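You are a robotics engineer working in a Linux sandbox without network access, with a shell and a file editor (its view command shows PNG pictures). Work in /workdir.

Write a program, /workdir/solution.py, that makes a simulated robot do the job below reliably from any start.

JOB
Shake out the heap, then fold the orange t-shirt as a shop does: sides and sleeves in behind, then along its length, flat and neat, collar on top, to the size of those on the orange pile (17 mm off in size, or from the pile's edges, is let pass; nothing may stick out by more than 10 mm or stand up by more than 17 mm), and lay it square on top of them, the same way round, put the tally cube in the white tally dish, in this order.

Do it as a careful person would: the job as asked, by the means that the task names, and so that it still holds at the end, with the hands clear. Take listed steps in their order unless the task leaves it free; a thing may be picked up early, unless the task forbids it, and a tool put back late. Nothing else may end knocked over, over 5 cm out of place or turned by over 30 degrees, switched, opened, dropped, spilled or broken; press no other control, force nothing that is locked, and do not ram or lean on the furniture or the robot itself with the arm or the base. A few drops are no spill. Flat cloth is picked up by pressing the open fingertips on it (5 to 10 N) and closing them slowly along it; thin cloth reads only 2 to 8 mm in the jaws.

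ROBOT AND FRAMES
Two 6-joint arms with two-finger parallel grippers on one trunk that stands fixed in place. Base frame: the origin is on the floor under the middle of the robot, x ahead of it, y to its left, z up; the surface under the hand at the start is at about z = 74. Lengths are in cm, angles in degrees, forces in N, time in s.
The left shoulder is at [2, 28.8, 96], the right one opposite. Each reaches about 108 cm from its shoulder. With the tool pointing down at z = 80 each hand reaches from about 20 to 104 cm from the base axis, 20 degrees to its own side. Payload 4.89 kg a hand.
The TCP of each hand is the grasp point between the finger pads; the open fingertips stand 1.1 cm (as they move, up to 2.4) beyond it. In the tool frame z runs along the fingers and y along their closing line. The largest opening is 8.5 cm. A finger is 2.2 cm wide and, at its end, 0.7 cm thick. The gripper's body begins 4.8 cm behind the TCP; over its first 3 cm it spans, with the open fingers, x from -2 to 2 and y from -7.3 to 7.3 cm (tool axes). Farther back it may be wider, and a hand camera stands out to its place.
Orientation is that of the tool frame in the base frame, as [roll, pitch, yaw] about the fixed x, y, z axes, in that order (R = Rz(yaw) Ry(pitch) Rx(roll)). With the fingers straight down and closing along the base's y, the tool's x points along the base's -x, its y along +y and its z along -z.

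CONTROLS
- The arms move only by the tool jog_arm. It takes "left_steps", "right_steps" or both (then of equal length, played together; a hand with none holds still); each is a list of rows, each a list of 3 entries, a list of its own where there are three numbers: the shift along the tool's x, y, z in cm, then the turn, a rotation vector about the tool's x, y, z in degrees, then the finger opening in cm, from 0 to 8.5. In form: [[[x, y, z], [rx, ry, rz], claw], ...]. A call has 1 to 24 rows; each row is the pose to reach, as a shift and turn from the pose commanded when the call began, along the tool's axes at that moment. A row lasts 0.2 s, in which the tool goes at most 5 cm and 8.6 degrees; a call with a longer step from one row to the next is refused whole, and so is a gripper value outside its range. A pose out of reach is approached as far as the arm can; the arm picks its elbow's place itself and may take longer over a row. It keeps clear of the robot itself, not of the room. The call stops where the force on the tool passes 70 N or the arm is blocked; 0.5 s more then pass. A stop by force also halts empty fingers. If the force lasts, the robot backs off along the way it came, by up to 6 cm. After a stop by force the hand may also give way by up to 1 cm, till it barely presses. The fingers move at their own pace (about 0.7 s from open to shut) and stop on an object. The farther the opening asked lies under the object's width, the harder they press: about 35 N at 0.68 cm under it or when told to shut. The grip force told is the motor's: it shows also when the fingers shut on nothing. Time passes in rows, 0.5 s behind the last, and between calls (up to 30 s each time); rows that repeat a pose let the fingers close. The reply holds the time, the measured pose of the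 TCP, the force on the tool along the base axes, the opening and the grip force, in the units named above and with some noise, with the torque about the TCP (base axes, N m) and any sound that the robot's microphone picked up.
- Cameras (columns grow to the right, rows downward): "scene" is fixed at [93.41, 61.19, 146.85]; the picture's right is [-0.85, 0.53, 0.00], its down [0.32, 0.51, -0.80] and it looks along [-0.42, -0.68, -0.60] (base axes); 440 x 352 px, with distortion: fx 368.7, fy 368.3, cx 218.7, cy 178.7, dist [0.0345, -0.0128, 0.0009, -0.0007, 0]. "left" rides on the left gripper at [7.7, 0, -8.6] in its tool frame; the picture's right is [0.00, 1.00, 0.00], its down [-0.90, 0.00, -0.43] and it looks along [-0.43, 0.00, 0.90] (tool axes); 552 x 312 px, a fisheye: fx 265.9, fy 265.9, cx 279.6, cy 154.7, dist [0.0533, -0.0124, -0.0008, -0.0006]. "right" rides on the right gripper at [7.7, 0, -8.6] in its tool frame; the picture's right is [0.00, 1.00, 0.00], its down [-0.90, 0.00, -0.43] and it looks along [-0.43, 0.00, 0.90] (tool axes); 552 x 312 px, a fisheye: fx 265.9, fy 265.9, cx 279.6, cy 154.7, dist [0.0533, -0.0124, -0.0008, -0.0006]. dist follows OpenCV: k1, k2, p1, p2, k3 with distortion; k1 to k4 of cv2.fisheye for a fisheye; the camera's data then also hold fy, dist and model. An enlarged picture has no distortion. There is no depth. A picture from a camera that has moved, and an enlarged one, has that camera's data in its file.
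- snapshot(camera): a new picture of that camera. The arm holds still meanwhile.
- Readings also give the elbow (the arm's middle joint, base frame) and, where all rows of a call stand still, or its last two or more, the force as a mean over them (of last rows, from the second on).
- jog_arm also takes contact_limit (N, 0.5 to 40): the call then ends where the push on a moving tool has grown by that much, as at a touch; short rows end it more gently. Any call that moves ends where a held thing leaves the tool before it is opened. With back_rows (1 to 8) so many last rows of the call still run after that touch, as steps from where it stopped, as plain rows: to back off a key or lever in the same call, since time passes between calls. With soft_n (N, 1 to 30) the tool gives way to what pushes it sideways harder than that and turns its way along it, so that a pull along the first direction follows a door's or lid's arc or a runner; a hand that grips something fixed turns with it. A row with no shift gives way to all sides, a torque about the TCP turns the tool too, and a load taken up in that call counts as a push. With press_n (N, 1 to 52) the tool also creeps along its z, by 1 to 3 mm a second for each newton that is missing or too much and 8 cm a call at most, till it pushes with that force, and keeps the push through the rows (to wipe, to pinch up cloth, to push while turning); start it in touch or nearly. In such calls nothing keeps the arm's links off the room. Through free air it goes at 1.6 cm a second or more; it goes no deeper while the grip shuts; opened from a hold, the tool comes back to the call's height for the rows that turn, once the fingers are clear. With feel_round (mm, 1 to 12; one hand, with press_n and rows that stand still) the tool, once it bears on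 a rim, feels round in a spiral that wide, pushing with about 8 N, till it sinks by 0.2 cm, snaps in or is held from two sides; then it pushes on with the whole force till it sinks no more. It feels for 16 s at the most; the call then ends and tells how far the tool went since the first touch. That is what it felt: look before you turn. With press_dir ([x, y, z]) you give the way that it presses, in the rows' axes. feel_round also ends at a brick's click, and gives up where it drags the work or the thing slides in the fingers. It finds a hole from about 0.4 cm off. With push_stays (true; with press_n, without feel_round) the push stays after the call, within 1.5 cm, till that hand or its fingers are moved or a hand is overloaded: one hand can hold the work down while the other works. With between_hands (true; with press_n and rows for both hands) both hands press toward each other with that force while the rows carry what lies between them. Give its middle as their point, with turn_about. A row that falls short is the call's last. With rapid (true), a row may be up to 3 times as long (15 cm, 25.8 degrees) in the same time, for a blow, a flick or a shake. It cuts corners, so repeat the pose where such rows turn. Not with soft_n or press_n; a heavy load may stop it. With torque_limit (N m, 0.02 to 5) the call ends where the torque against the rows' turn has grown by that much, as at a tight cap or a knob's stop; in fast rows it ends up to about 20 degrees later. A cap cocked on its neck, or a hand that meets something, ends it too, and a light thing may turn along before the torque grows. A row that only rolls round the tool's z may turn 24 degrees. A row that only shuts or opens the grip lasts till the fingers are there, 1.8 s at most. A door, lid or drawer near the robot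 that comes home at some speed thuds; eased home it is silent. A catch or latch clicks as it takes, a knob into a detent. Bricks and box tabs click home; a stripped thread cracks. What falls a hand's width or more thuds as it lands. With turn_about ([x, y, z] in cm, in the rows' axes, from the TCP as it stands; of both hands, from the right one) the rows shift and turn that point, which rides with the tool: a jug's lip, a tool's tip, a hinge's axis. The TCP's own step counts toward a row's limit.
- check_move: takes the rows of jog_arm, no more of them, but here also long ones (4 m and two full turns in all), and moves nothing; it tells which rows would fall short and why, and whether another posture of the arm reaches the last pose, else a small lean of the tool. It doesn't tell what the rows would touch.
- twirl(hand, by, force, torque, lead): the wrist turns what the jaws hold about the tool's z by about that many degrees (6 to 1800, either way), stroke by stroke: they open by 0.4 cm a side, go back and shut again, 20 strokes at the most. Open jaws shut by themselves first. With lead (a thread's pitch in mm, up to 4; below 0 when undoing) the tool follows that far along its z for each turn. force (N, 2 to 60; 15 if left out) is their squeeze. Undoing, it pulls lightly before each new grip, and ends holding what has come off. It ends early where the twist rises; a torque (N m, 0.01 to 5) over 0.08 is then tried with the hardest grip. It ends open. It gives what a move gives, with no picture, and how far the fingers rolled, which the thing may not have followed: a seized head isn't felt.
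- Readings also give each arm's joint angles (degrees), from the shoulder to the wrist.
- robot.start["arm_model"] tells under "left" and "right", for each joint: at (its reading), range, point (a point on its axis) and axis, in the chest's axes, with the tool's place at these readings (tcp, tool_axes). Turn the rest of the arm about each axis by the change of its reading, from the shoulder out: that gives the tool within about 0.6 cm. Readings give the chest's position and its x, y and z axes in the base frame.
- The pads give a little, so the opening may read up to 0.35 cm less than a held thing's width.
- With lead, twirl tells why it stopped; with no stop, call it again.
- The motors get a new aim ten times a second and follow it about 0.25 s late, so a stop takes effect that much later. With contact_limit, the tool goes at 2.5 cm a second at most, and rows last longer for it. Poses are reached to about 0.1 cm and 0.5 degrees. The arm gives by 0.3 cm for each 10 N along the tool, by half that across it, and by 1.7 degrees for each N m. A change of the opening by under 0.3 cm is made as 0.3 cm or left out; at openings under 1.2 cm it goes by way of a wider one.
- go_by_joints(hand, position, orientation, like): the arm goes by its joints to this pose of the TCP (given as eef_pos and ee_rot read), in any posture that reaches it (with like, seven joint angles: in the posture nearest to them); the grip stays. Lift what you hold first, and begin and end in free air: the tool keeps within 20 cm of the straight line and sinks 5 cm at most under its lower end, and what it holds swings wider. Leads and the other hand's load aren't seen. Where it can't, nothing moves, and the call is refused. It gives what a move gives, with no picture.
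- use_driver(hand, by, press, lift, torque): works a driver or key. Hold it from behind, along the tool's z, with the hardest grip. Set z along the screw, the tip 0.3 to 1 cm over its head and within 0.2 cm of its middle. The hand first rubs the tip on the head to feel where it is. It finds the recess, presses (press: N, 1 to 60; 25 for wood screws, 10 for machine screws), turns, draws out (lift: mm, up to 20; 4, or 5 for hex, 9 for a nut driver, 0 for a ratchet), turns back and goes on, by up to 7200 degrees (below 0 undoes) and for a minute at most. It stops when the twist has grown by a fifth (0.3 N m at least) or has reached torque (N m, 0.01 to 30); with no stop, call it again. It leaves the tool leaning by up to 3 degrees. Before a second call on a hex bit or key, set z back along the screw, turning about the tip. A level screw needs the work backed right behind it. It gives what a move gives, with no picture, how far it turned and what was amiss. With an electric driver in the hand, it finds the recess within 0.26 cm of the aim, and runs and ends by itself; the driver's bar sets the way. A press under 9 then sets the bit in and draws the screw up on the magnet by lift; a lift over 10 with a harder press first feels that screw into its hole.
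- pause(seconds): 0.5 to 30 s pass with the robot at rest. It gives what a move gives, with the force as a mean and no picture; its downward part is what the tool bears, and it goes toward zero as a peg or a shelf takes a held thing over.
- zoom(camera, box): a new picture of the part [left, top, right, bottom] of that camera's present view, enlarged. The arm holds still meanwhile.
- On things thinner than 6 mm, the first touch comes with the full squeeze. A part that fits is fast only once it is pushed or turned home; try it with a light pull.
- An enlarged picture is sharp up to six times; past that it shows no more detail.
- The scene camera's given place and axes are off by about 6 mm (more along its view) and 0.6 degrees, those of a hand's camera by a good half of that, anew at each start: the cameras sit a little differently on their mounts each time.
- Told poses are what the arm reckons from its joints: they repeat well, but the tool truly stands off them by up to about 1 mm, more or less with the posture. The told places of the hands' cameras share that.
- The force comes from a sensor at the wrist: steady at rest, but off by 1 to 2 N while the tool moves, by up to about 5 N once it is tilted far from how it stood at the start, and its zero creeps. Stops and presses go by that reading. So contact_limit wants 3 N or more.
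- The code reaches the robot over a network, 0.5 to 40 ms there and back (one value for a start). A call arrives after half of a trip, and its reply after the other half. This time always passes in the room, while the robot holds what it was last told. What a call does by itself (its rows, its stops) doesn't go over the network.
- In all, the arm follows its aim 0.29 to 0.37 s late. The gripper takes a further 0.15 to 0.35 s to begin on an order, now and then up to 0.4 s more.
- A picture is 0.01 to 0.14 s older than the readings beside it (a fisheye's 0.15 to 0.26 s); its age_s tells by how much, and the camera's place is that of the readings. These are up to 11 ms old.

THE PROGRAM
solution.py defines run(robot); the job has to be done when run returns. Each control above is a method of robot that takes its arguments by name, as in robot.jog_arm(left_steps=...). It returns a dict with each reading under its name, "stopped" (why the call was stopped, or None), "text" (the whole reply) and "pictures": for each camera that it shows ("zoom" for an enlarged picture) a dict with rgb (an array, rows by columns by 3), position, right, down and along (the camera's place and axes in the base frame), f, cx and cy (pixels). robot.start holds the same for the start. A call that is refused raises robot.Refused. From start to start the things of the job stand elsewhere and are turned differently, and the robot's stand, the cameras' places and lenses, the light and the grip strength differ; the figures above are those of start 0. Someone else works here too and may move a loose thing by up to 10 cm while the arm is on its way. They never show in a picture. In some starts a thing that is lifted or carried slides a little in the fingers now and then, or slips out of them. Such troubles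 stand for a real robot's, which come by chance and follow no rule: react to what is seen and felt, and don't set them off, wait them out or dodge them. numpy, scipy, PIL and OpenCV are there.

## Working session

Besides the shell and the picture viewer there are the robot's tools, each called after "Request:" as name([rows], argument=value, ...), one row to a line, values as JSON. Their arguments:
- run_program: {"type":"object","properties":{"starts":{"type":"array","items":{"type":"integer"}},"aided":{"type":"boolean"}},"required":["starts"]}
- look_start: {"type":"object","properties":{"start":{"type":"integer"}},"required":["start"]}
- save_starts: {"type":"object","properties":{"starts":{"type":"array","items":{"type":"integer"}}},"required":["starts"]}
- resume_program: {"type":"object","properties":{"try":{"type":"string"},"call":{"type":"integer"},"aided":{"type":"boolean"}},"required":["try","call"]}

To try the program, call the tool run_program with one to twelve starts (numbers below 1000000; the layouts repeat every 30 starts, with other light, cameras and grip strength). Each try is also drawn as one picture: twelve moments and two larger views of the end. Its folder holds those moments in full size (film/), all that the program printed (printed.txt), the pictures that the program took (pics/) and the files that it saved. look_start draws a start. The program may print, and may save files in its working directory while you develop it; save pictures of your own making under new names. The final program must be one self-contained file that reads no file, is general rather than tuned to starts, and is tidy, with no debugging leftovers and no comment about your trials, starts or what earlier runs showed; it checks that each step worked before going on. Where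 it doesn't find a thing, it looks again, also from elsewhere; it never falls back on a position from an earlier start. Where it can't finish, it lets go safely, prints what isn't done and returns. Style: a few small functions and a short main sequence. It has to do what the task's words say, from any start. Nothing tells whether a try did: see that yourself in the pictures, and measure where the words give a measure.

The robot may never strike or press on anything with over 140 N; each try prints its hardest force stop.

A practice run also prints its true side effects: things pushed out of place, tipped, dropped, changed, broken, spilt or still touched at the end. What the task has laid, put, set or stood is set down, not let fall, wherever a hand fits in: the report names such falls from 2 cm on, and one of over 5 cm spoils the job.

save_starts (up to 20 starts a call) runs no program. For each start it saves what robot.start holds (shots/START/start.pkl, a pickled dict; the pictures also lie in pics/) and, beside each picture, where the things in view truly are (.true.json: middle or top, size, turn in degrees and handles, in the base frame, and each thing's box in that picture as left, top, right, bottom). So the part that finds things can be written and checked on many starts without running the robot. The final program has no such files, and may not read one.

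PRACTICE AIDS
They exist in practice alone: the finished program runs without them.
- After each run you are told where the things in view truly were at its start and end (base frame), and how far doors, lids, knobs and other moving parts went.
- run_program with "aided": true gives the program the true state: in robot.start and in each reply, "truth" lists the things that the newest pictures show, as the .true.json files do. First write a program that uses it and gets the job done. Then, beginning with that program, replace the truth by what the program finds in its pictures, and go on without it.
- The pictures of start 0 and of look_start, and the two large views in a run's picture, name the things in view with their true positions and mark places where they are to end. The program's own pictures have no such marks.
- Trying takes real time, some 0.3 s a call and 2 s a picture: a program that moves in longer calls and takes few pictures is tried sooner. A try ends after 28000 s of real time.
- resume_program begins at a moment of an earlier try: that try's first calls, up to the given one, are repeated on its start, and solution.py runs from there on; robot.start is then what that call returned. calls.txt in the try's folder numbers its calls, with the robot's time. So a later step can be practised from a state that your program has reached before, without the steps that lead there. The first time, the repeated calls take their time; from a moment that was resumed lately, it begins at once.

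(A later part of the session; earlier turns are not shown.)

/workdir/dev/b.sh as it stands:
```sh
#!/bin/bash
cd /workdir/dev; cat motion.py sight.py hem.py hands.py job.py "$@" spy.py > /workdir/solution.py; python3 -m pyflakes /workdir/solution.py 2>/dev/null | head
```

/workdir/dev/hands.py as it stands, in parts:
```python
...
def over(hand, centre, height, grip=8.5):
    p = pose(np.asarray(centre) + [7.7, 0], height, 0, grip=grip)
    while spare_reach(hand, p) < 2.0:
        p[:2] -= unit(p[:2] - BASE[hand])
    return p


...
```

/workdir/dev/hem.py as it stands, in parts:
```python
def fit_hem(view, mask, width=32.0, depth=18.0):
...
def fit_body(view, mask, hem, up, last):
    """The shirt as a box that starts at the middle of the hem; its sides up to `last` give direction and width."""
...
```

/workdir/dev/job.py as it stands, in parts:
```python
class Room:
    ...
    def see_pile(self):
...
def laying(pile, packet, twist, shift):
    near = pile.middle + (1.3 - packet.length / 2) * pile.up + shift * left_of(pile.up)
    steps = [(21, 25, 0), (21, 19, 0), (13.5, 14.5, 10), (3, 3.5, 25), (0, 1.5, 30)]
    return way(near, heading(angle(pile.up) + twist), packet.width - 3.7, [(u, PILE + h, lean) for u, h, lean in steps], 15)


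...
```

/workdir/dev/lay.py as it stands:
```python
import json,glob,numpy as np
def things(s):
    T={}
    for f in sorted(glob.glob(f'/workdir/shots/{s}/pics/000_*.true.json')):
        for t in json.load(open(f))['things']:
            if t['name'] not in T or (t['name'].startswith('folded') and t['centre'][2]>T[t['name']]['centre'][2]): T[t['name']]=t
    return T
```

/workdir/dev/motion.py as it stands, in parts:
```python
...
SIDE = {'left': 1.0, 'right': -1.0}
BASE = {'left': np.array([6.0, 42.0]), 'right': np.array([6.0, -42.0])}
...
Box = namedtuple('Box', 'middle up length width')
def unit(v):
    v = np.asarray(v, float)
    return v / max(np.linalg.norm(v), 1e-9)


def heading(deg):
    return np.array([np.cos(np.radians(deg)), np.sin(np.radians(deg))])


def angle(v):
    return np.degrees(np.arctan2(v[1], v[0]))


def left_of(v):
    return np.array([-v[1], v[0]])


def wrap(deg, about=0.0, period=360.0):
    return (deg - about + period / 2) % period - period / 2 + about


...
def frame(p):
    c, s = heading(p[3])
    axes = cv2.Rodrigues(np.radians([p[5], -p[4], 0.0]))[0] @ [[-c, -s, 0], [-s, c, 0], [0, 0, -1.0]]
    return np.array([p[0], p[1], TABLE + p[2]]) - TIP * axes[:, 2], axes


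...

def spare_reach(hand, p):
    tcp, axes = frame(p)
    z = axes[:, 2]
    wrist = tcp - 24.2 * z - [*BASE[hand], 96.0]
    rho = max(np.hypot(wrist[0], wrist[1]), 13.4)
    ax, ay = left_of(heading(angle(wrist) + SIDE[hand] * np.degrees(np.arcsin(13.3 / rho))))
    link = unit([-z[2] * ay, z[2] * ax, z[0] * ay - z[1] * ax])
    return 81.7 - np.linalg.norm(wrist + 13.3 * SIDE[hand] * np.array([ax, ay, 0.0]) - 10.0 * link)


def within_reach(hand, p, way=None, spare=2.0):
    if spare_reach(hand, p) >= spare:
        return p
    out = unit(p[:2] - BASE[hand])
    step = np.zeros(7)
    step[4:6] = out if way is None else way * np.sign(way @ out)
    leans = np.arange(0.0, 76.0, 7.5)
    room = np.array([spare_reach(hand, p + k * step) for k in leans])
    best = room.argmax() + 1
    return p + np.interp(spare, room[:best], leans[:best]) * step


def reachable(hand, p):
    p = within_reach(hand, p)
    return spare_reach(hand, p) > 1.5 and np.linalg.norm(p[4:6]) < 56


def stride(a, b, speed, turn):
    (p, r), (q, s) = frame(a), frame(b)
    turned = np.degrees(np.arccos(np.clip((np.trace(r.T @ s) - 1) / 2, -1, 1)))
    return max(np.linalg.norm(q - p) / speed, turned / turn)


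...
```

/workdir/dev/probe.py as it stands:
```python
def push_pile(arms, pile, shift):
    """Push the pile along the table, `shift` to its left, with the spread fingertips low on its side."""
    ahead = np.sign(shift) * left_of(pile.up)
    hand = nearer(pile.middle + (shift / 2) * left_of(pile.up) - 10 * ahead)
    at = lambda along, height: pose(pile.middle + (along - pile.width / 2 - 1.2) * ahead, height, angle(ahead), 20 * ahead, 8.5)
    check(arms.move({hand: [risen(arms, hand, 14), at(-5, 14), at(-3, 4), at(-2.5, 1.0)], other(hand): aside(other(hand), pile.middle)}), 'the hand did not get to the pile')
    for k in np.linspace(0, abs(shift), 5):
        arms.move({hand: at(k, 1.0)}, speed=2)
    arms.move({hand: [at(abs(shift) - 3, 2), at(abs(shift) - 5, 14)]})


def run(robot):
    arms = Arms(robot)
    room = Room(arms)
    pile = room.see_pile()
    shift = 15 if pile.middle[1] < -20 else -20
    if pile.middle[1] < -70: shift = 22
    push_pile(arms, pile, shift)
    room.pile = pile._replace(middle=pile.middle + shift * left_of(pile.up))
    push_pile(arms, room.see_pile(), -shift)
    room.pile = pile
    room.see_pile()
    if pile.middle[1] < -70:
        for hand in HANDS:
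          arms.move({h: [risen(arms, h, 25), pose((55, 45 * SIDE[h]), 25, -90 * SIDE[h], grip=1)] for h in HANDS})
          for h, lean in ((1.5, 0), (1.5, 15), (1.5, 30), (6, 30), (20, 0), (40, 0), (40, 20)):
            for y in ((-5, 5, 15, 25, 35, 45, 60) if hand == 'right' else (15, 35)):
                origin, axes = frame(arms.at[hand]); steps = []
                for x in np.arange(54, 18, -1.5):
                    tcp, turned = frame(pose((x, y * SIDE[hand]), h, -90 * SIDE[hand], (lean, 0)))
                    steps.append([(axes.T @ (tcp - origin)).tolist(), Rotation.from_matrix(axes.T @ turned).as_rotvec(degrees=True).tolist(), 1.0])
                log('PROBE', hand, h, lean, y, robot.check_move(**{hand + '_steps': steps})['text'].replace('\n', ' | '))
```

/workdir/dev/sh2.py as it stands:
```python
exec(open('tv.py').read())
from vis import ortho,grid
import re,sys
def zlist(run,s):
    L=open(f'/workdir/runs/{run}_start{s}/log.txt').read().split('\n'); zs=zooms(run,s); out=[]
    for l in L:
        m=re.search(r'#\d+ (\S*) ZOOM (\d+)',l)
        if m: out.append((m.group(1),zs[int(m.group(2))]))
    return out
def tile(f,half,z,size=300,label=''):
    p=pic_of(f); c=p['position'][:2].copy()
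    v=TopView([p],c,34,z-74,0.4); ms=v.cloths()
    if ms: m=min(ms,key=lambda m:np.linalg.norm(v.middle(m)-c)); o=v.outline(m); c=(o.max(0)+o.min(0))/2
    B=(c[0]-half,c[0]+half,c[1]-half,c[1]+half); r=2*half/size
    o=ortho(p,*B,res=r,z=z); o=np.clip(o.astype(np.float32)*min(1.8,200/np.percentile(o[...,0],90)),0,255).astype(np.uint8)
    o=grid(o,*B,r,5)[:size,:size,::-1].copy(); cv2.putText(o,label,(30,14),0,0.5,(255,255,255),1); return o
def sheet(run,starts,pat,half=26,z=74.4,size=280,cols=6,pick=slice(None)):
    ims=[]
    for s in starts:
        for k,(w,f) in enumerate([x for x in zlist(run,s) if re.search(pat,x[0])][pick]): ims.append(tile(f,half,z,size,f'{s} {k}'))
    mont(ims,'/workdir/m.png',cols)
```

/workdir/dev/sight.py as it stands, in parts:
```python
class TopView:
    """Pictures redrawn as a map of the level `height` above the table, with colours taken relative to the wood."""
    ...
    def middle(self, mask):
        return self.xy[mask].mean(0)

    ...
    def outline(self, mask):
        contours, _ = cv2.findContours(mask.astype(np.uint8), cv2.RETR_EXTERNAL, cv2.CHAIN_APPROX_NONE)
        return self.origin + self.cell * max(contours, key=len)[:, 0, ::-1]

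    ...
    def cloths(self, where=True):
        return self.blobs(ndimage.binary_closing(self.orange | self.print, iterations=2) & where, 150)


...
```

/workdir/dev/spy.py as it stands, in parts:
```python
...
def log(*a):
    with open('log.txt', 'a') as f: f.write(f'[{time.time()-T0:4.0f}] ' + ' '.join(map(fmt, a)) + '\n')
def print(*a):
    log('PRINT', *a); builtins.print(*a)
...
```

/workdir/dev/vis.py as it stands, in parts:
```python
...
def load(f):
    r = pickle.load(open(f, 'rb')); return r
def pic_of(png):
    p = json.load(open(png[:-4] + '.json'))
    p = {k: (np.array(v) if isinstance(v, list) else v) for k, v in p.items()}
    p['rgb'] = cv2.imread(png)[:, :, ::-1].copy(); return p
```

View /workdir/runs/015_start22/film.png

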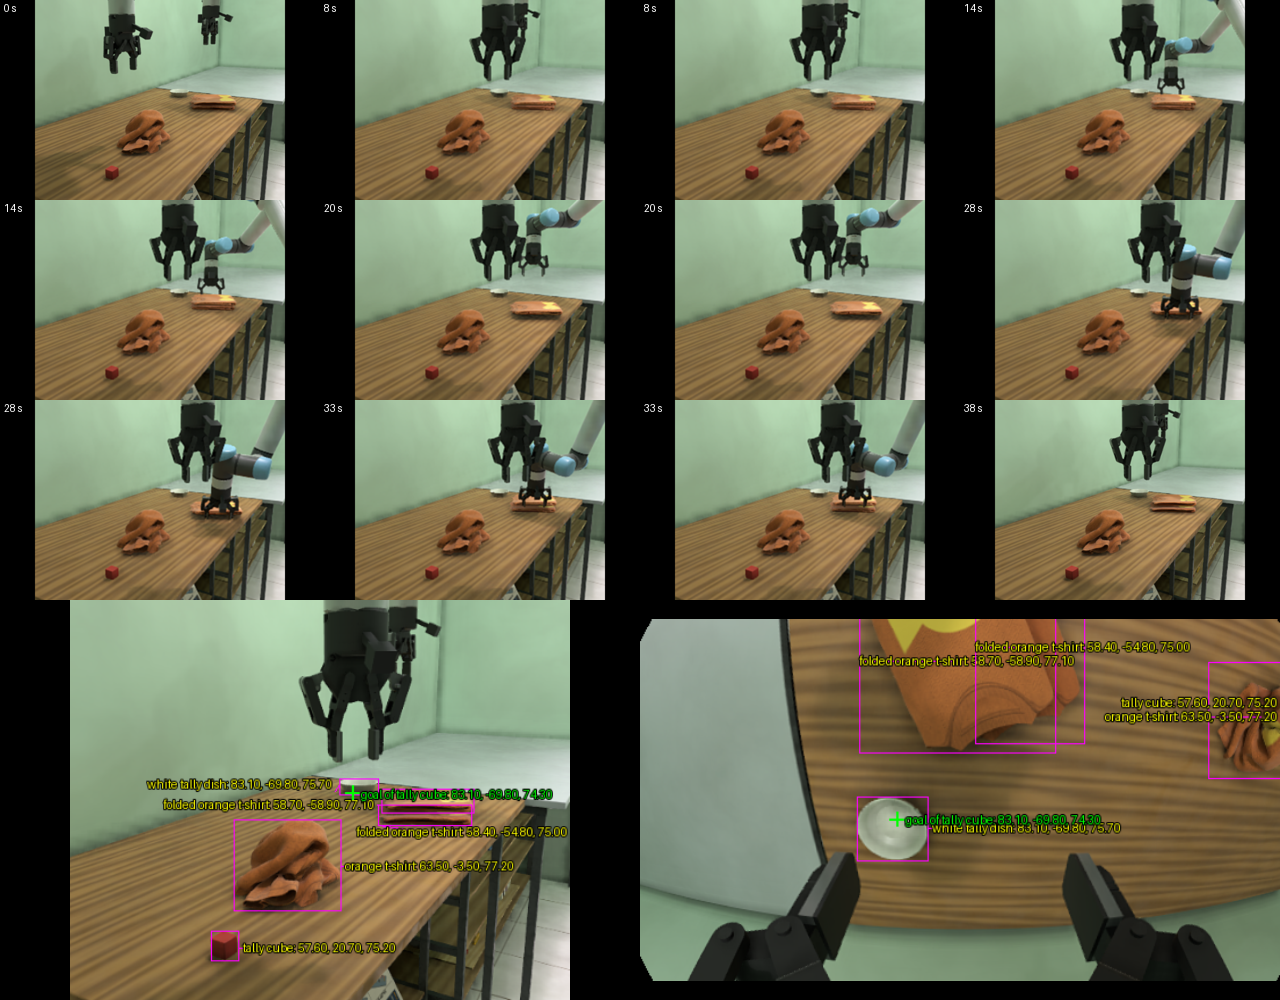

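```bash
cd /workdir/dev; python3 - <<'E'
s=open('probe.py').read()
s=s.replace("at(-2.5, 1.0)]","at(-2.5, -0.3)]").replace("at(k, 1.0)","at(k, -0.3)")
s=s.replace("""    push_pile(arms, room.see_pile(), -shift)
    room.pile = pile
    room.see_pile()
""","""    room.see_pile()
    if pile.middle[1] > -70:
        push_pile(arms, room.pile, -shift)
        room.pile = pile
        room.see_pile()
""")
open('probe.py','w').write(s)
E
./b.sh probe.py
```

```text
(no output)
```

Request:
run_program(starts=[26,8,22], aided=true)

```text
start 26: the program ran to its end; ended at 30 s after 79 calls; force stops 0; side effects: child tee pile was pushed out of place; picture: runs/016_start26/film.png
truly, at the start (base frame, cm): orange t-shirt middle [40.2, -28.3, 77.2], its own corners (two of the hem, then the upper outer ends) [[47.3, -24.7, 74.1], [41.0, -28.3, 74.1], [31.8, -21.1, 74.1], [48.3, -33.2, 74.1]], the middle of its top edge [31.6, -29.5, 74.5], 20% lying open; tally cube middle [33.9, 0.2, 75.2], turned 61.0 degrees; white tally dish top [63.7, -93.3, 74.3], turned -14.0 degrees; folded orange t-shirt middle [34.5, -77.4, 77.1], turned -86.0 degrees; folded orange t-shirt middle [35.7, -76.7, 75.0], turned -88.0 degrees
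truly, at the end (base frame, cm): orange t-shirt middle [40.2, -28.3, 77.2], its own corners (two of the hem, then the upper outer ends) [[47.3, -24.7, 74.1], [41.0, -28.3, 74.1], [31.8, -21.1, 74.1], [48.3, -33.2, 74.1]], the middle of its top edge [31.6, -29.5, 74.5], 20% lying open; tally cube middle [33.9, 0.2, 75.2], turned 61.0 degrees; white tally dish top [63.7, -93.3, 74.3], turned -14.0 degrees; folded orange t-shirt middle [32.4, -55.5, 77.1], turned -83.0 degrees; folded orange t-shirt middle [33.5, -54.7, 75.0], turned -84.0 degrees

start 8: the program ran to its end; ended at 36 s after 23 calls; force stops 0; side effects: none; picture: runs/016_start8/film.png
truly, at the start (base frame, cm): orange t-shirt middle [67.3, 43.8, 77.2], its own corners (two of the hem, then the upper outer ends) [[75.1, 45.5, 74.1], [68.1, 43.6, 74.1], [61.0, 52.9, 74.1], [73.9, 37.1, 74.1]], the middle of its top edge [58.7, 44.8, 74.5], 21% lying open; tally cube middle [53.9, 70.8, 75.2], turned 94.0 degrees; white tally dish top [80.0, -14.7, 74.3], turned -29.0 degrees; folded orange t-shirt middle [56.6, 1.0, 77.1], turned -97.0 degrees; folded orange t-shirt middle [57.6, 0.6, 75.0], turned -99.0 degrees; white tally dish middle [80.0, -14.7, 75.7], turned -29.0 degrees
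truly, at the end (base frame, cm): orange t-shirt middle [67.3, 43.8, 77.2], its own corners (two of the hem, then the upper outer ends) [[75.1, 45.5, 74.1], [68.1, 43.6, 74.1], [61.0, 52.9, 74.1], [73.9, 37.1, 74.1]], the middle of its top edge [58.7, 44.8, 74.5], 21% lying open; tally cube middle [53.9, 70.8, 75.2], turned 94.0 degrees; white tally dish top [80.0, -14.7, 74.3], turned -29.0 degrees; folded orange t-shirt middle [56.8, 1.0, 77.1], turned -95.0 degrees; folded orange t-shirt middle [57.8, 0.7, 75.0], turned -96.0 degrees; white tally dish middle [80.0, -14.7, 75.7], turned -29.0 degrees

start 22: the program ran to its end; ended at 37 s after 23 calls; force stops 0; side effects: none; picture: runs/016_start22/film.png
truly, at the start (base frame, cm): orange t-shirt middle [63.5, -3.5, 77.2], its own corners (two of the hem, then the upper outer ends) [[70.9, -6.2, 74.1], [63.9, -4.1, 74.1], [62.7, 7.5, 74.1], [65.6, -12.7, 74.1]], the middle of its top edge [56.6, 1.8, 74.5], 20% lying open; tally cube middle [57.6, 20.7, 75.2], turned 88.0 degrees; white tally dish top [83.1, -69.8, 74.3], turned -11.0 degrees; folded orange t-shirt middle [58.9, -58.8, 77.1], turned -66.0 degrees; folded orange t-shirt middle [59.7, -58.2, 75.0], turned -68.0 degrees; white tally dish middle [83.1, -69.8, 75.7], turned -11.0 degrees
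truly, at the end (base frame, cm): orange t-shirt middle [63.5, -3.5, 77.2], its own corners (two of the hem, then the upper outer ends) [[70.9, -6.2, 74.1], [63.9, -4.1, 74.1], [62.7, 7.5, 74.1], [65.6, -12.7, 74.1]], the middle of its top edge [56.6, 1.8, 74.5], 20% lying open; tally cube middle [57.6, 20.7, 75.2], turned 88.0 degrees; white tally dish top [83.1, -69.8, 74.3], turned -11.0 degrees; folded orange t-shirt middle [59.4, -59.0, 77.1], turned -64.0 degrees; folded orange t-shirt middle [60.2, -59.0, 75.0], turned -65.0 degrees; white tally dish middle [83.1, -69.8, 75.7], turned -11.0 degrees
```

```bash
cd /workdir/runs; grep PROBE 016_start26/log.txt | head -2 | cut -c1-900; grep push 016_start22/log.txt | cut -c1-120 | sed -n 2,5p; python3 - <<'E'
import re
T={}
for l in open('016_start26/log.txt'):
    if 'PROBE' not in l: continue
    a=l.split('PROBE ')[1].split(' ',4)
    m=re.search(r'rows? (\d+)',a[4])
    x=54-1.5*(int(m.group(1))-1) if m else 0
    T.setdefault((a[0],a[1],a[2]),[]).append(f"y{a[3]}:{x}{'b' if 'body' in a[4] else '?' if m else ''}")
for k,v in T.items(): print(k,*v)
E
```

```text
[  44] PROBE left 1.5 0 15 left hand would fall short: row 24 (row 24: the arm would meet the robot's body; short by 0.4 cm and 0.0 degrees; no clear posture reaches the last pose from here; it does with the tool turned by [0.0, 15.0, 0.0] degrees about the base axes)
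[  45] PROBE left 1.5 0 35 left hand would fall short: row 16, 17, 18, 19, 20, 21, 22, 23, 24 (row 16: the arm would meet the robot's body; short by 0.7 cm and 0.0 degrees; no clear posture reaches the last pose from here; it does with the tool turned by [0.0, 15.0, 0.0] degrees about the base axes)
[  24] #7 push_pile t 14.0 r [63.1, -67.8, -0.3, 114.4, -8.2, 18.3] F[-1.4, -0.5, -0.1] w8.52 
[  27] #8 push_pile t 15.1 r [61.6, -64.4, -0.3, 114.4, -8.2, 18.3] F[-0.3, -1.4, -0.5] w8.52 
[  29] #9 push_pile t 16.1 r [60.1, -61.0, -0.3, 114.4, -8.2, 18.3] F[-0.6, -1.4, -1.4] w8.52 
[  31] #10 push_pile t 17.2 r [58.5, -57.6, -0.3, 114.4, -8.3, 18.2] F[-0.4, -1.2, -0.9] w8.52 
('left', '1.5', '0') y15:19.5b y35:31.5b
('left', '1.5', '15') y15:21.0b y35:39.0b
('left', '1.5', '30') y15:25.5b y35:43.5b
('left', '6', '30') y15:24.0b y35:45.0b
('left', '20', '0') y15:0 y35:22.5b
('left', '40', '0') y15:0 y35:0
('left', '40', '20') y15:0 y35:25.5?
('right', '1.5', '0') y-5:19.5b y5:19.5b y15:19.5b y25:25.5b y35:31.5b y45:31.5b y60:25.5b
('right', '1.5', '15') y-5:21.0b y5:21.0b y15:21.0b y25:34.5b y35:39.0b y45:39.0b y60:33.0b
('right', '1.5', '30') y-5:25.5b y5:25.5b y15:25.5b y25:39.0b y35:43.5b y45:45.0b y60:40.5b
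('right', '6', '30') y-5:0 y5:0 y15:24.0b y25:39.0b y35:45.0b y45:45.0b y60:39.0b
('right', '20', '0') y-5:0 y5:0 y15:0 y25:0 y35:22.5b y45:22.5b y60:19.5?
('right', '40', '0') y-5:0 y5:0 y15:0 y25:0 y35:0 y45:21.0b y60:19.5?
('right', '40', '20') y-5:0 y5:0 y15:0 y25:0 y35:25.5? y45:31.5b y60:28.5?
```

```bash
cd /workdir/dev; cat var.py | head -60; cat tv.py | head -30; cat stereo.py | head -40
```

```text
VAR={(80.9, -16.3, 232.8): 0, (93.3, 46.0, 177.3): 1, (93.8, -24.4, 193.7): 2, (86.8, 6.9, 194.8): 3, (79.8, 20.0, 193.0): 4, (24.8, -4.8, 191.4): 5, (66.4, -20.3, 198.5): 6, (71.5, -7.7, 198.6): 7, (33.4, -5.0, 194.4): 8, (83.9, 103.5, 172.6): 9, (95.0, 9.4, 228.9): 10, (74.8, -1.8, 198.0): 11}
def variant(robot):
    pics = robot.start.get('pictures') or {}
    p = (pics if 'scene' in pics else robot.snapshot(camera='scene')['pictures'])['scene']['position']
    return min((np.linalg.norm(p-np.array(k)),v) for k,v in VAR.items())[1]
def V(*a): return np.array(a, float)
from top import zooms, pic_of, mont
from lay import things
exec(open('motion.py').read()+open('sight.py').read()+open('hem.py').read())
np.set_printoptions(precision=1,suppress=True)
from top import *
from scipy import ndimage as ni
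def height(f1,f2,c,z0,z1,half=14,res=0.08):
    B=(c[0]-half,c[0]+half,c[1]-half,c[1]+half); P=[pic_of(f) for f in (f1,f2)]
    zs=np.arange(z0,z1,0.08); S=[]
    for z in zs:
        g=[]
        for p in P:
            o=ortho(p,*B,res=res,z=z).astype(np.float32); a=np.log(o.sum(2)+10); a=cv2.GaussianBlur(a,(0,0),0.8)-cv2.GaussianBlur(a,(0,0),3)
            g.append(a/np.sqrt(cv2.GaussianBlur(a*a,(0,0),4)+1e-6))
        S.append(cv2.GaussianBlur(g[0]*g[1],(0,0),5))
    S=np.array(S); H=zs[S.argmax(0)]; conf=S.max(0)
    return ni.median_filter(H,7),conf,ortho(P[0],*B,res=res,z=(z0+z1)/2)
def show(H,conf,z0,z1):
    im=cv2.applyColorMap(np.uint8(np.clip((H-z0)/(z1-z0),0,1)*255),cv2.COLORMAP_JET); im[conf<0.3]=0
    for i in range(20,H.shape[0],35):
        for j in range(10,H.shape[1],38):
            if conf[i,j]>0.3: cv2.putText(im,f'{H[i,j]-z0:.1f}',(j-10,i+4),0,0.38,(0,0,0),1)
    return im
```

```bash
cd /workdir/dev; python3 - <<'E'
s=open('motion.py').read()
a=s.index('def spare_reach'); b=s.index('def reachable')
s=s[:a]+'''def spare_reach(hand, p):
    """How far the arm is from being stretched out, and from meeting its own base."""
    tcp, axes = frame(p)
    z = axes[:, 2]
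    wrist = tcp - 24.2 * z - [*BASE[hand], 96.0]
    rho = max(np.hypot(wrist[0], wrist[1]), 13.4)
    ax, ay = left_of(heading(angle(wrist) + SIDE[hand] * np.degrees(np.arcsin(13.3 / rho))))
    link = unit([-z[2] * ay, z[2] * ax, z[0] * ay - z[1] * ax])
    return (81.7 - np.linalg.norm(wrist + 13.3 * SIDE[hand] * np.array([ax, ay, 0.0]) - 10.0 * link),
            rho - np.interp(wrist[2], (17, 25), (26.7, 18.5)))


def within_reach(hand, p, way=None, spare=2.0):
    """The pose, leaning as much more as the arm needs to get there; along `way` if one is given."""
    far, near = spare_reach(hand, p)
    if min(far, near) >= spare:
        return p
    out = unit(p[:2] - BASE[hand]) * np.sign(near - far)
    step = np.zeros(7)
    step[4:6] = out if way is None else way * np.sign(way @ out)
    leans = np.arange(0.0, 76.0, 7.5)
    room = np.array([min(spare_reach(hand, p + k * step)) for k in leans])
    best = room.argmax() + 1
    return p + np.interp(spare, room[:best], leans[:best]) * step


def lean_needed(hand, p, way=None):
    p = within_reach(hand, p, way)
    return np.linalg.norm(p[4:6]) if min(spare_reach(hand, p)) > 1.5 else 90.0


'''+s[s.index('def stride'):]
open('motion.py','w').write(s)
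s=open('hands.py').read()
s=s.replace("while spare_reach(hand, p) < 2.0:","while spare_reach(hand, p)[0] < 2.0:")
open('hands.py','w').write(s)
E
cat > lt2.py <<'E'
exec(open('tv.py').read()); exec(open('hands.py').read()+open('job.py').read())
for s in range(30):
    T=things(s); c=lambda n: np.array((T[n].get('centre') or T[n]['top'])[:2])
    p=T['folded orange t-shirt']
    pile=Box(c('folded orange t-shirt'),heading(wrap(p['yaw']+90,0,180)),21.4,17.4)
    pk=Box(0,0,22.3,18.3); o=[]
    for sh in (0,5,10,15,20,30):
        w=laying(pile._replace(middle=pile.middle+sh*left_of(pile.up)),pk,0,0)
        o.append('/'.join(str(round(lean_needed('left',w['left'][k]))) for k in (0,2,4)))
    w=laying(pile,pk,0,0)
    print(s,pile.middle.round(),round(angle(pile.up)),*o,'right end',within_reach('right',w['right'][-1])[4:6])
E
python3 lt2.py; python3 -c "
from lay import *
import json,glob
for f in glob.glob('/workdir/shots/8/pics/000_*.true.json'):
    print([t for t in json.load(open(f))['things'] if 'dish' in t['name']])"
```

```text
0 [ 64. -48.] -20 90/47/34 90/38/34 65/31/34 53/26/34 46/22/34 38/18/34 right end [33.3  3.8]
1 [ 71. -34.] -17 55/27/34 47/23/34 42/19/34 38/18/34 35/18/34 31/18/34 right end [33.1  5.6]
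2 [ 73. -40.] -11 90/40/34 66/32/34 52/26/34 44/21/34 39/18/34 31/18/34 right end [32.3  9. ]
3 [ 61. -40.] 5 33/18/34 25/18/34 18/18/34 15/18/34 15/18/34 15/18/34 right end [28.6 17.6]
4 [ 62. -60.] -5 90/90/45 90/58/34 90/40/34 53/29/34 42/21/34 28/18/34 right end [31.2 12.3]
5 [ 46. -32.] 11 15/18/34 15/18/34 15/18/34 15/18/34 15/18/34 15/18/34 right end [ 8.1 19.9]
6 [ 41. -29.] 20 15/18/34 15/18/34 15/18/34 15/18/34 15/18/34 15/18/34 right end [ 2.  22.5]
7 [ 47. -26.] -8 15/18/34 15/18/34 15/18/34 15/18/34 15/18/34 15/18/34 right end [5.8 1.8]
8 [57.  1.] -7 15/18/34 15/18/34 15/18/34 15/18/34 15/18/34 15/18/34 right end [31.6 11.2]
9 [ 57. -25.] -15 18/18/34 15/18/34 15/18/34 15/18/34 15/18/34 15/18/34 right end [29.5  5.7]
10 [ 64. -48.] -5 71/37/34 50/27/34 40/19/34 33/18/34 27/18/34 18/18/34 right end [31.2 12.3]
11 [ 56. -42.] 16 22/18/34 15/18/34 15/18/34 15/18/34 15/18/34 15/18/34 right end [24.7 22.7]
12 [ 63. -42.] -8 46/24/34 37/18/34 31/18/34 26/18/34 21/18/34 16/18/34 right end [31.8 10.7]
13 [72. 12.] 0 15/18/34 15/18/34 15/18/34 15/18/34 15/18/34 15/18/34 right end [30. 15.]
14 [ 60. -39.] -5 34/18/34 27/18/34 22/18/34 17/18/34 15/18/34 15/18/34 right end [31.2 12.3]
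15 [ 68. -47.] 9 59/37/34 43/25/34 33/18/34 25/18/34 18/18/34 15/18/34 right end [27.3 19.5]
16 [ 72. -31.] 6 34/18/34 27/18/34 21/18/34 17/18/34 15/18/34 15/18/34 right end [28.3 18.1]
17 [ 58. -11.] -20 15/18/34 15/18/34 15/18/34 15/18/34 15/18/34 15/18/34 right end [33.3  3.8]
18 [ 37. -36.] 9 15/18/34 15/18/34 15/18/34 15/18/34 15/18/34 15/18/34 right end [-6.1 23.9]
19 [ 56. -57.] 7 66/43/38 45/29/34 33/18/34 24/18/34 17/18/34 15/18/34 right end [27.9 18.5]
20 [ 71. -42.] -16 90/42/34 90/35/34 58/29/34 50/24/34 44/21/34 37/18/34 right end [33.   6.1]
21 [ 68. -35.] 6 33/18/34 26/18/34 19/18/34 15/18/34 15/18/34 15/18/34 right end [28.3 18.1]
22 [ 59. -59.] 24 60/50/90 41/33/44 29/22/35 19/18/34 15/18/34 15/18/34 right end [21.3 25.9]
23 [ 61. -35.] -6 30/18/34 24/18/34 19/18/34 16/18/34 15/18/34 15/18/34 right end [31.4 11.8]
24 [ 67. -54.] -12 90/90/34 90/57/34 90/42/34 68/33/34 52/26/34 38/18/34 right end [32.5  8.4]
25 [ 53. -14.] 2 15/18/34 15/18/34 15/18/34 15/18/34 15/18/34 15/18/26 right end [28.  15.2]
26 [ 34. -77.] 4 90/90/90 90/90/90 65/48/55 43/32/37 31/20/34 15/18/34 right end [28.9 17.1]
27 [ 75. -40.] 7 63/36/34 46/25/34 36/18/34 29/18/34 23/18/34 15/18/34 right end [27.9 18.5]
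28 [ 45. -26.] 0 15/18/34 15/18/34 15/18/34 15/18/34 15/18/34 15/18/34 right end [1.8 6.5]
29 [ 51. -19.] 21 15/18/34 15/18/34 15/18/34 15/18/34 15/18/34 15/18/34 right end [22.6 24.7]
[{'name': 'white tally dish', 'top': [80.0, -14.7, 74.3], 'size': [5.6, 5.6], 'yaw': -29.0}, {'name': 'white tally dish', 'centre': [80.0, -14.7, 75.7], 'size': [11.0, 10.7, 3.3], 'yaw': -29.0, 'tilt': 0, 'foot_top_z': [74.0, 77.3], 'box': [73, 141, 107, 172]}]
[{'name': 'white tally dish', 'top': [80.0, -14.7, 74.3], 'size': [5.6, 5.6], 'yaw': -29.0}, {'name': 'white tally dish', 'centre': [80.0, -14.7, 75.7], 'size': [11.0, 10.7, 3.3], 'yaw': -29.0, 'tilt': 0, 'foot_top_z': [74.0, 77.3], 'box': [136, 202, 175, 242]}]
[{'name': 'white tally dish', 'top': [80.0, -14.7, 74.3], 'size': [5.6, 5.6], 'yaw': -29.0}, {'name': 'white tally dish', 'centre': [80.0, -14.7, 75.7], 'size': [11.0, 10.7, 3.3], 'yaw': -29.0, 'tilt': 0, 'foot_top_z': [74.0, 77.3], 'box': [24, 239, 61, 278]}]
```

```bash
cd /workdir/dev; cat > cal.py <<'E'
exec(open('sh2.py').read())
run=sys.argv[1]
for s in map(int,sys.argv[2:]):
    Z=zlist(run,s); k=[i for i,(w,f) in enumerate(Z) if re.search('fold/see_shirt',w)]
    if len(k)<2: continue
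    def vw(f):
        p=pic_of(f); c=p['position'][:2]; v=TopView([p],c,34,0.4); m=min(v.cloths(),key=lambda m:np.linalg.norm(v.middle(m)-c)); return v,m
    v,m=vw(Z[k[0]-1][1]); b=fit_body(v,m,*fit_hem(v,m)[:2],22); o=[]
    for kk in (k[0],k[-1]):
        v,m=vw(Z[kk][1]); u,n=np.array([b.up,left_of(b.up)])@(v.outline(m)-b.middle).T
        o.append(np.array([n[abs(u-q)<1].max() for q in (4,12,20,28,36)]))
    o.append(np.array([-n[abs(u-q)<1].min() for q in (4,12,20,28,36)]))
    print(s,round(b.length,1),round(b.width,1),*o,'w',o[1]+o[2])
E
python3 cal.py 014 0 1 2 5 6 8 12 16 17 19 25 29
```

```text
0 44.0 33.2 [10.4 10.   9.5  9.5  9.5] [10.5 10.1  9.6  9.6  9.5] [9.3 9.4 9.4 9.  9.3] w [19.8 19.5 19.1 18.6 18.8]
5 43.4 32.9 [9.  9.3 9.3 9.1 9.1] [9.1 9.4 9.4 9.3 9.2] [8.7 8.7 8.9 8.7 9. ] w [17.9 18.  18.3 18.  18.2]
12 42.9 32.4 [9.3 9.7 9.5 9.2 9.1] [ 9.6 10.   9.8  9.7  9.7] [9.2 9.5 9.6 9.2 9.4] w [18.8 19.5 19.4 18.9 19.1]
17 44.5 33.0 [9.6 9.7 9.6 9.5 9.4] [9.5 9.8 9.7 9.5 9.5] [8.5 9.  8.7 8.5 8.7] w [18.  18.7 18.5 18.  18.2]
19 44.2 32.4 [9.  9.3 9.2 9.1 9.1] [9.  9.4 9.2 9.3 9.1] [9.1 9.2 9.5 9.3 9.2] w [18.2 18.6 18.8 18.6 18.3]
25 42.4 33.0 [ 9.4 10.  10.1  9.7  9.9] [ 9.4 10.2 10.3 10.2 10.3] [ 9.   9.5  9.7  9.8 10.1] w [18.5 19.7 20.  20.  20.4]
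29 42.7 32.9 [9.  9.1 9.  8.9 8.9] [9.2 9.3 9.1 9.1 9.1] [9.1 9.  8.8 8.8 9.2] w [18.2 18.3 17.9 17.8 18.2]
```

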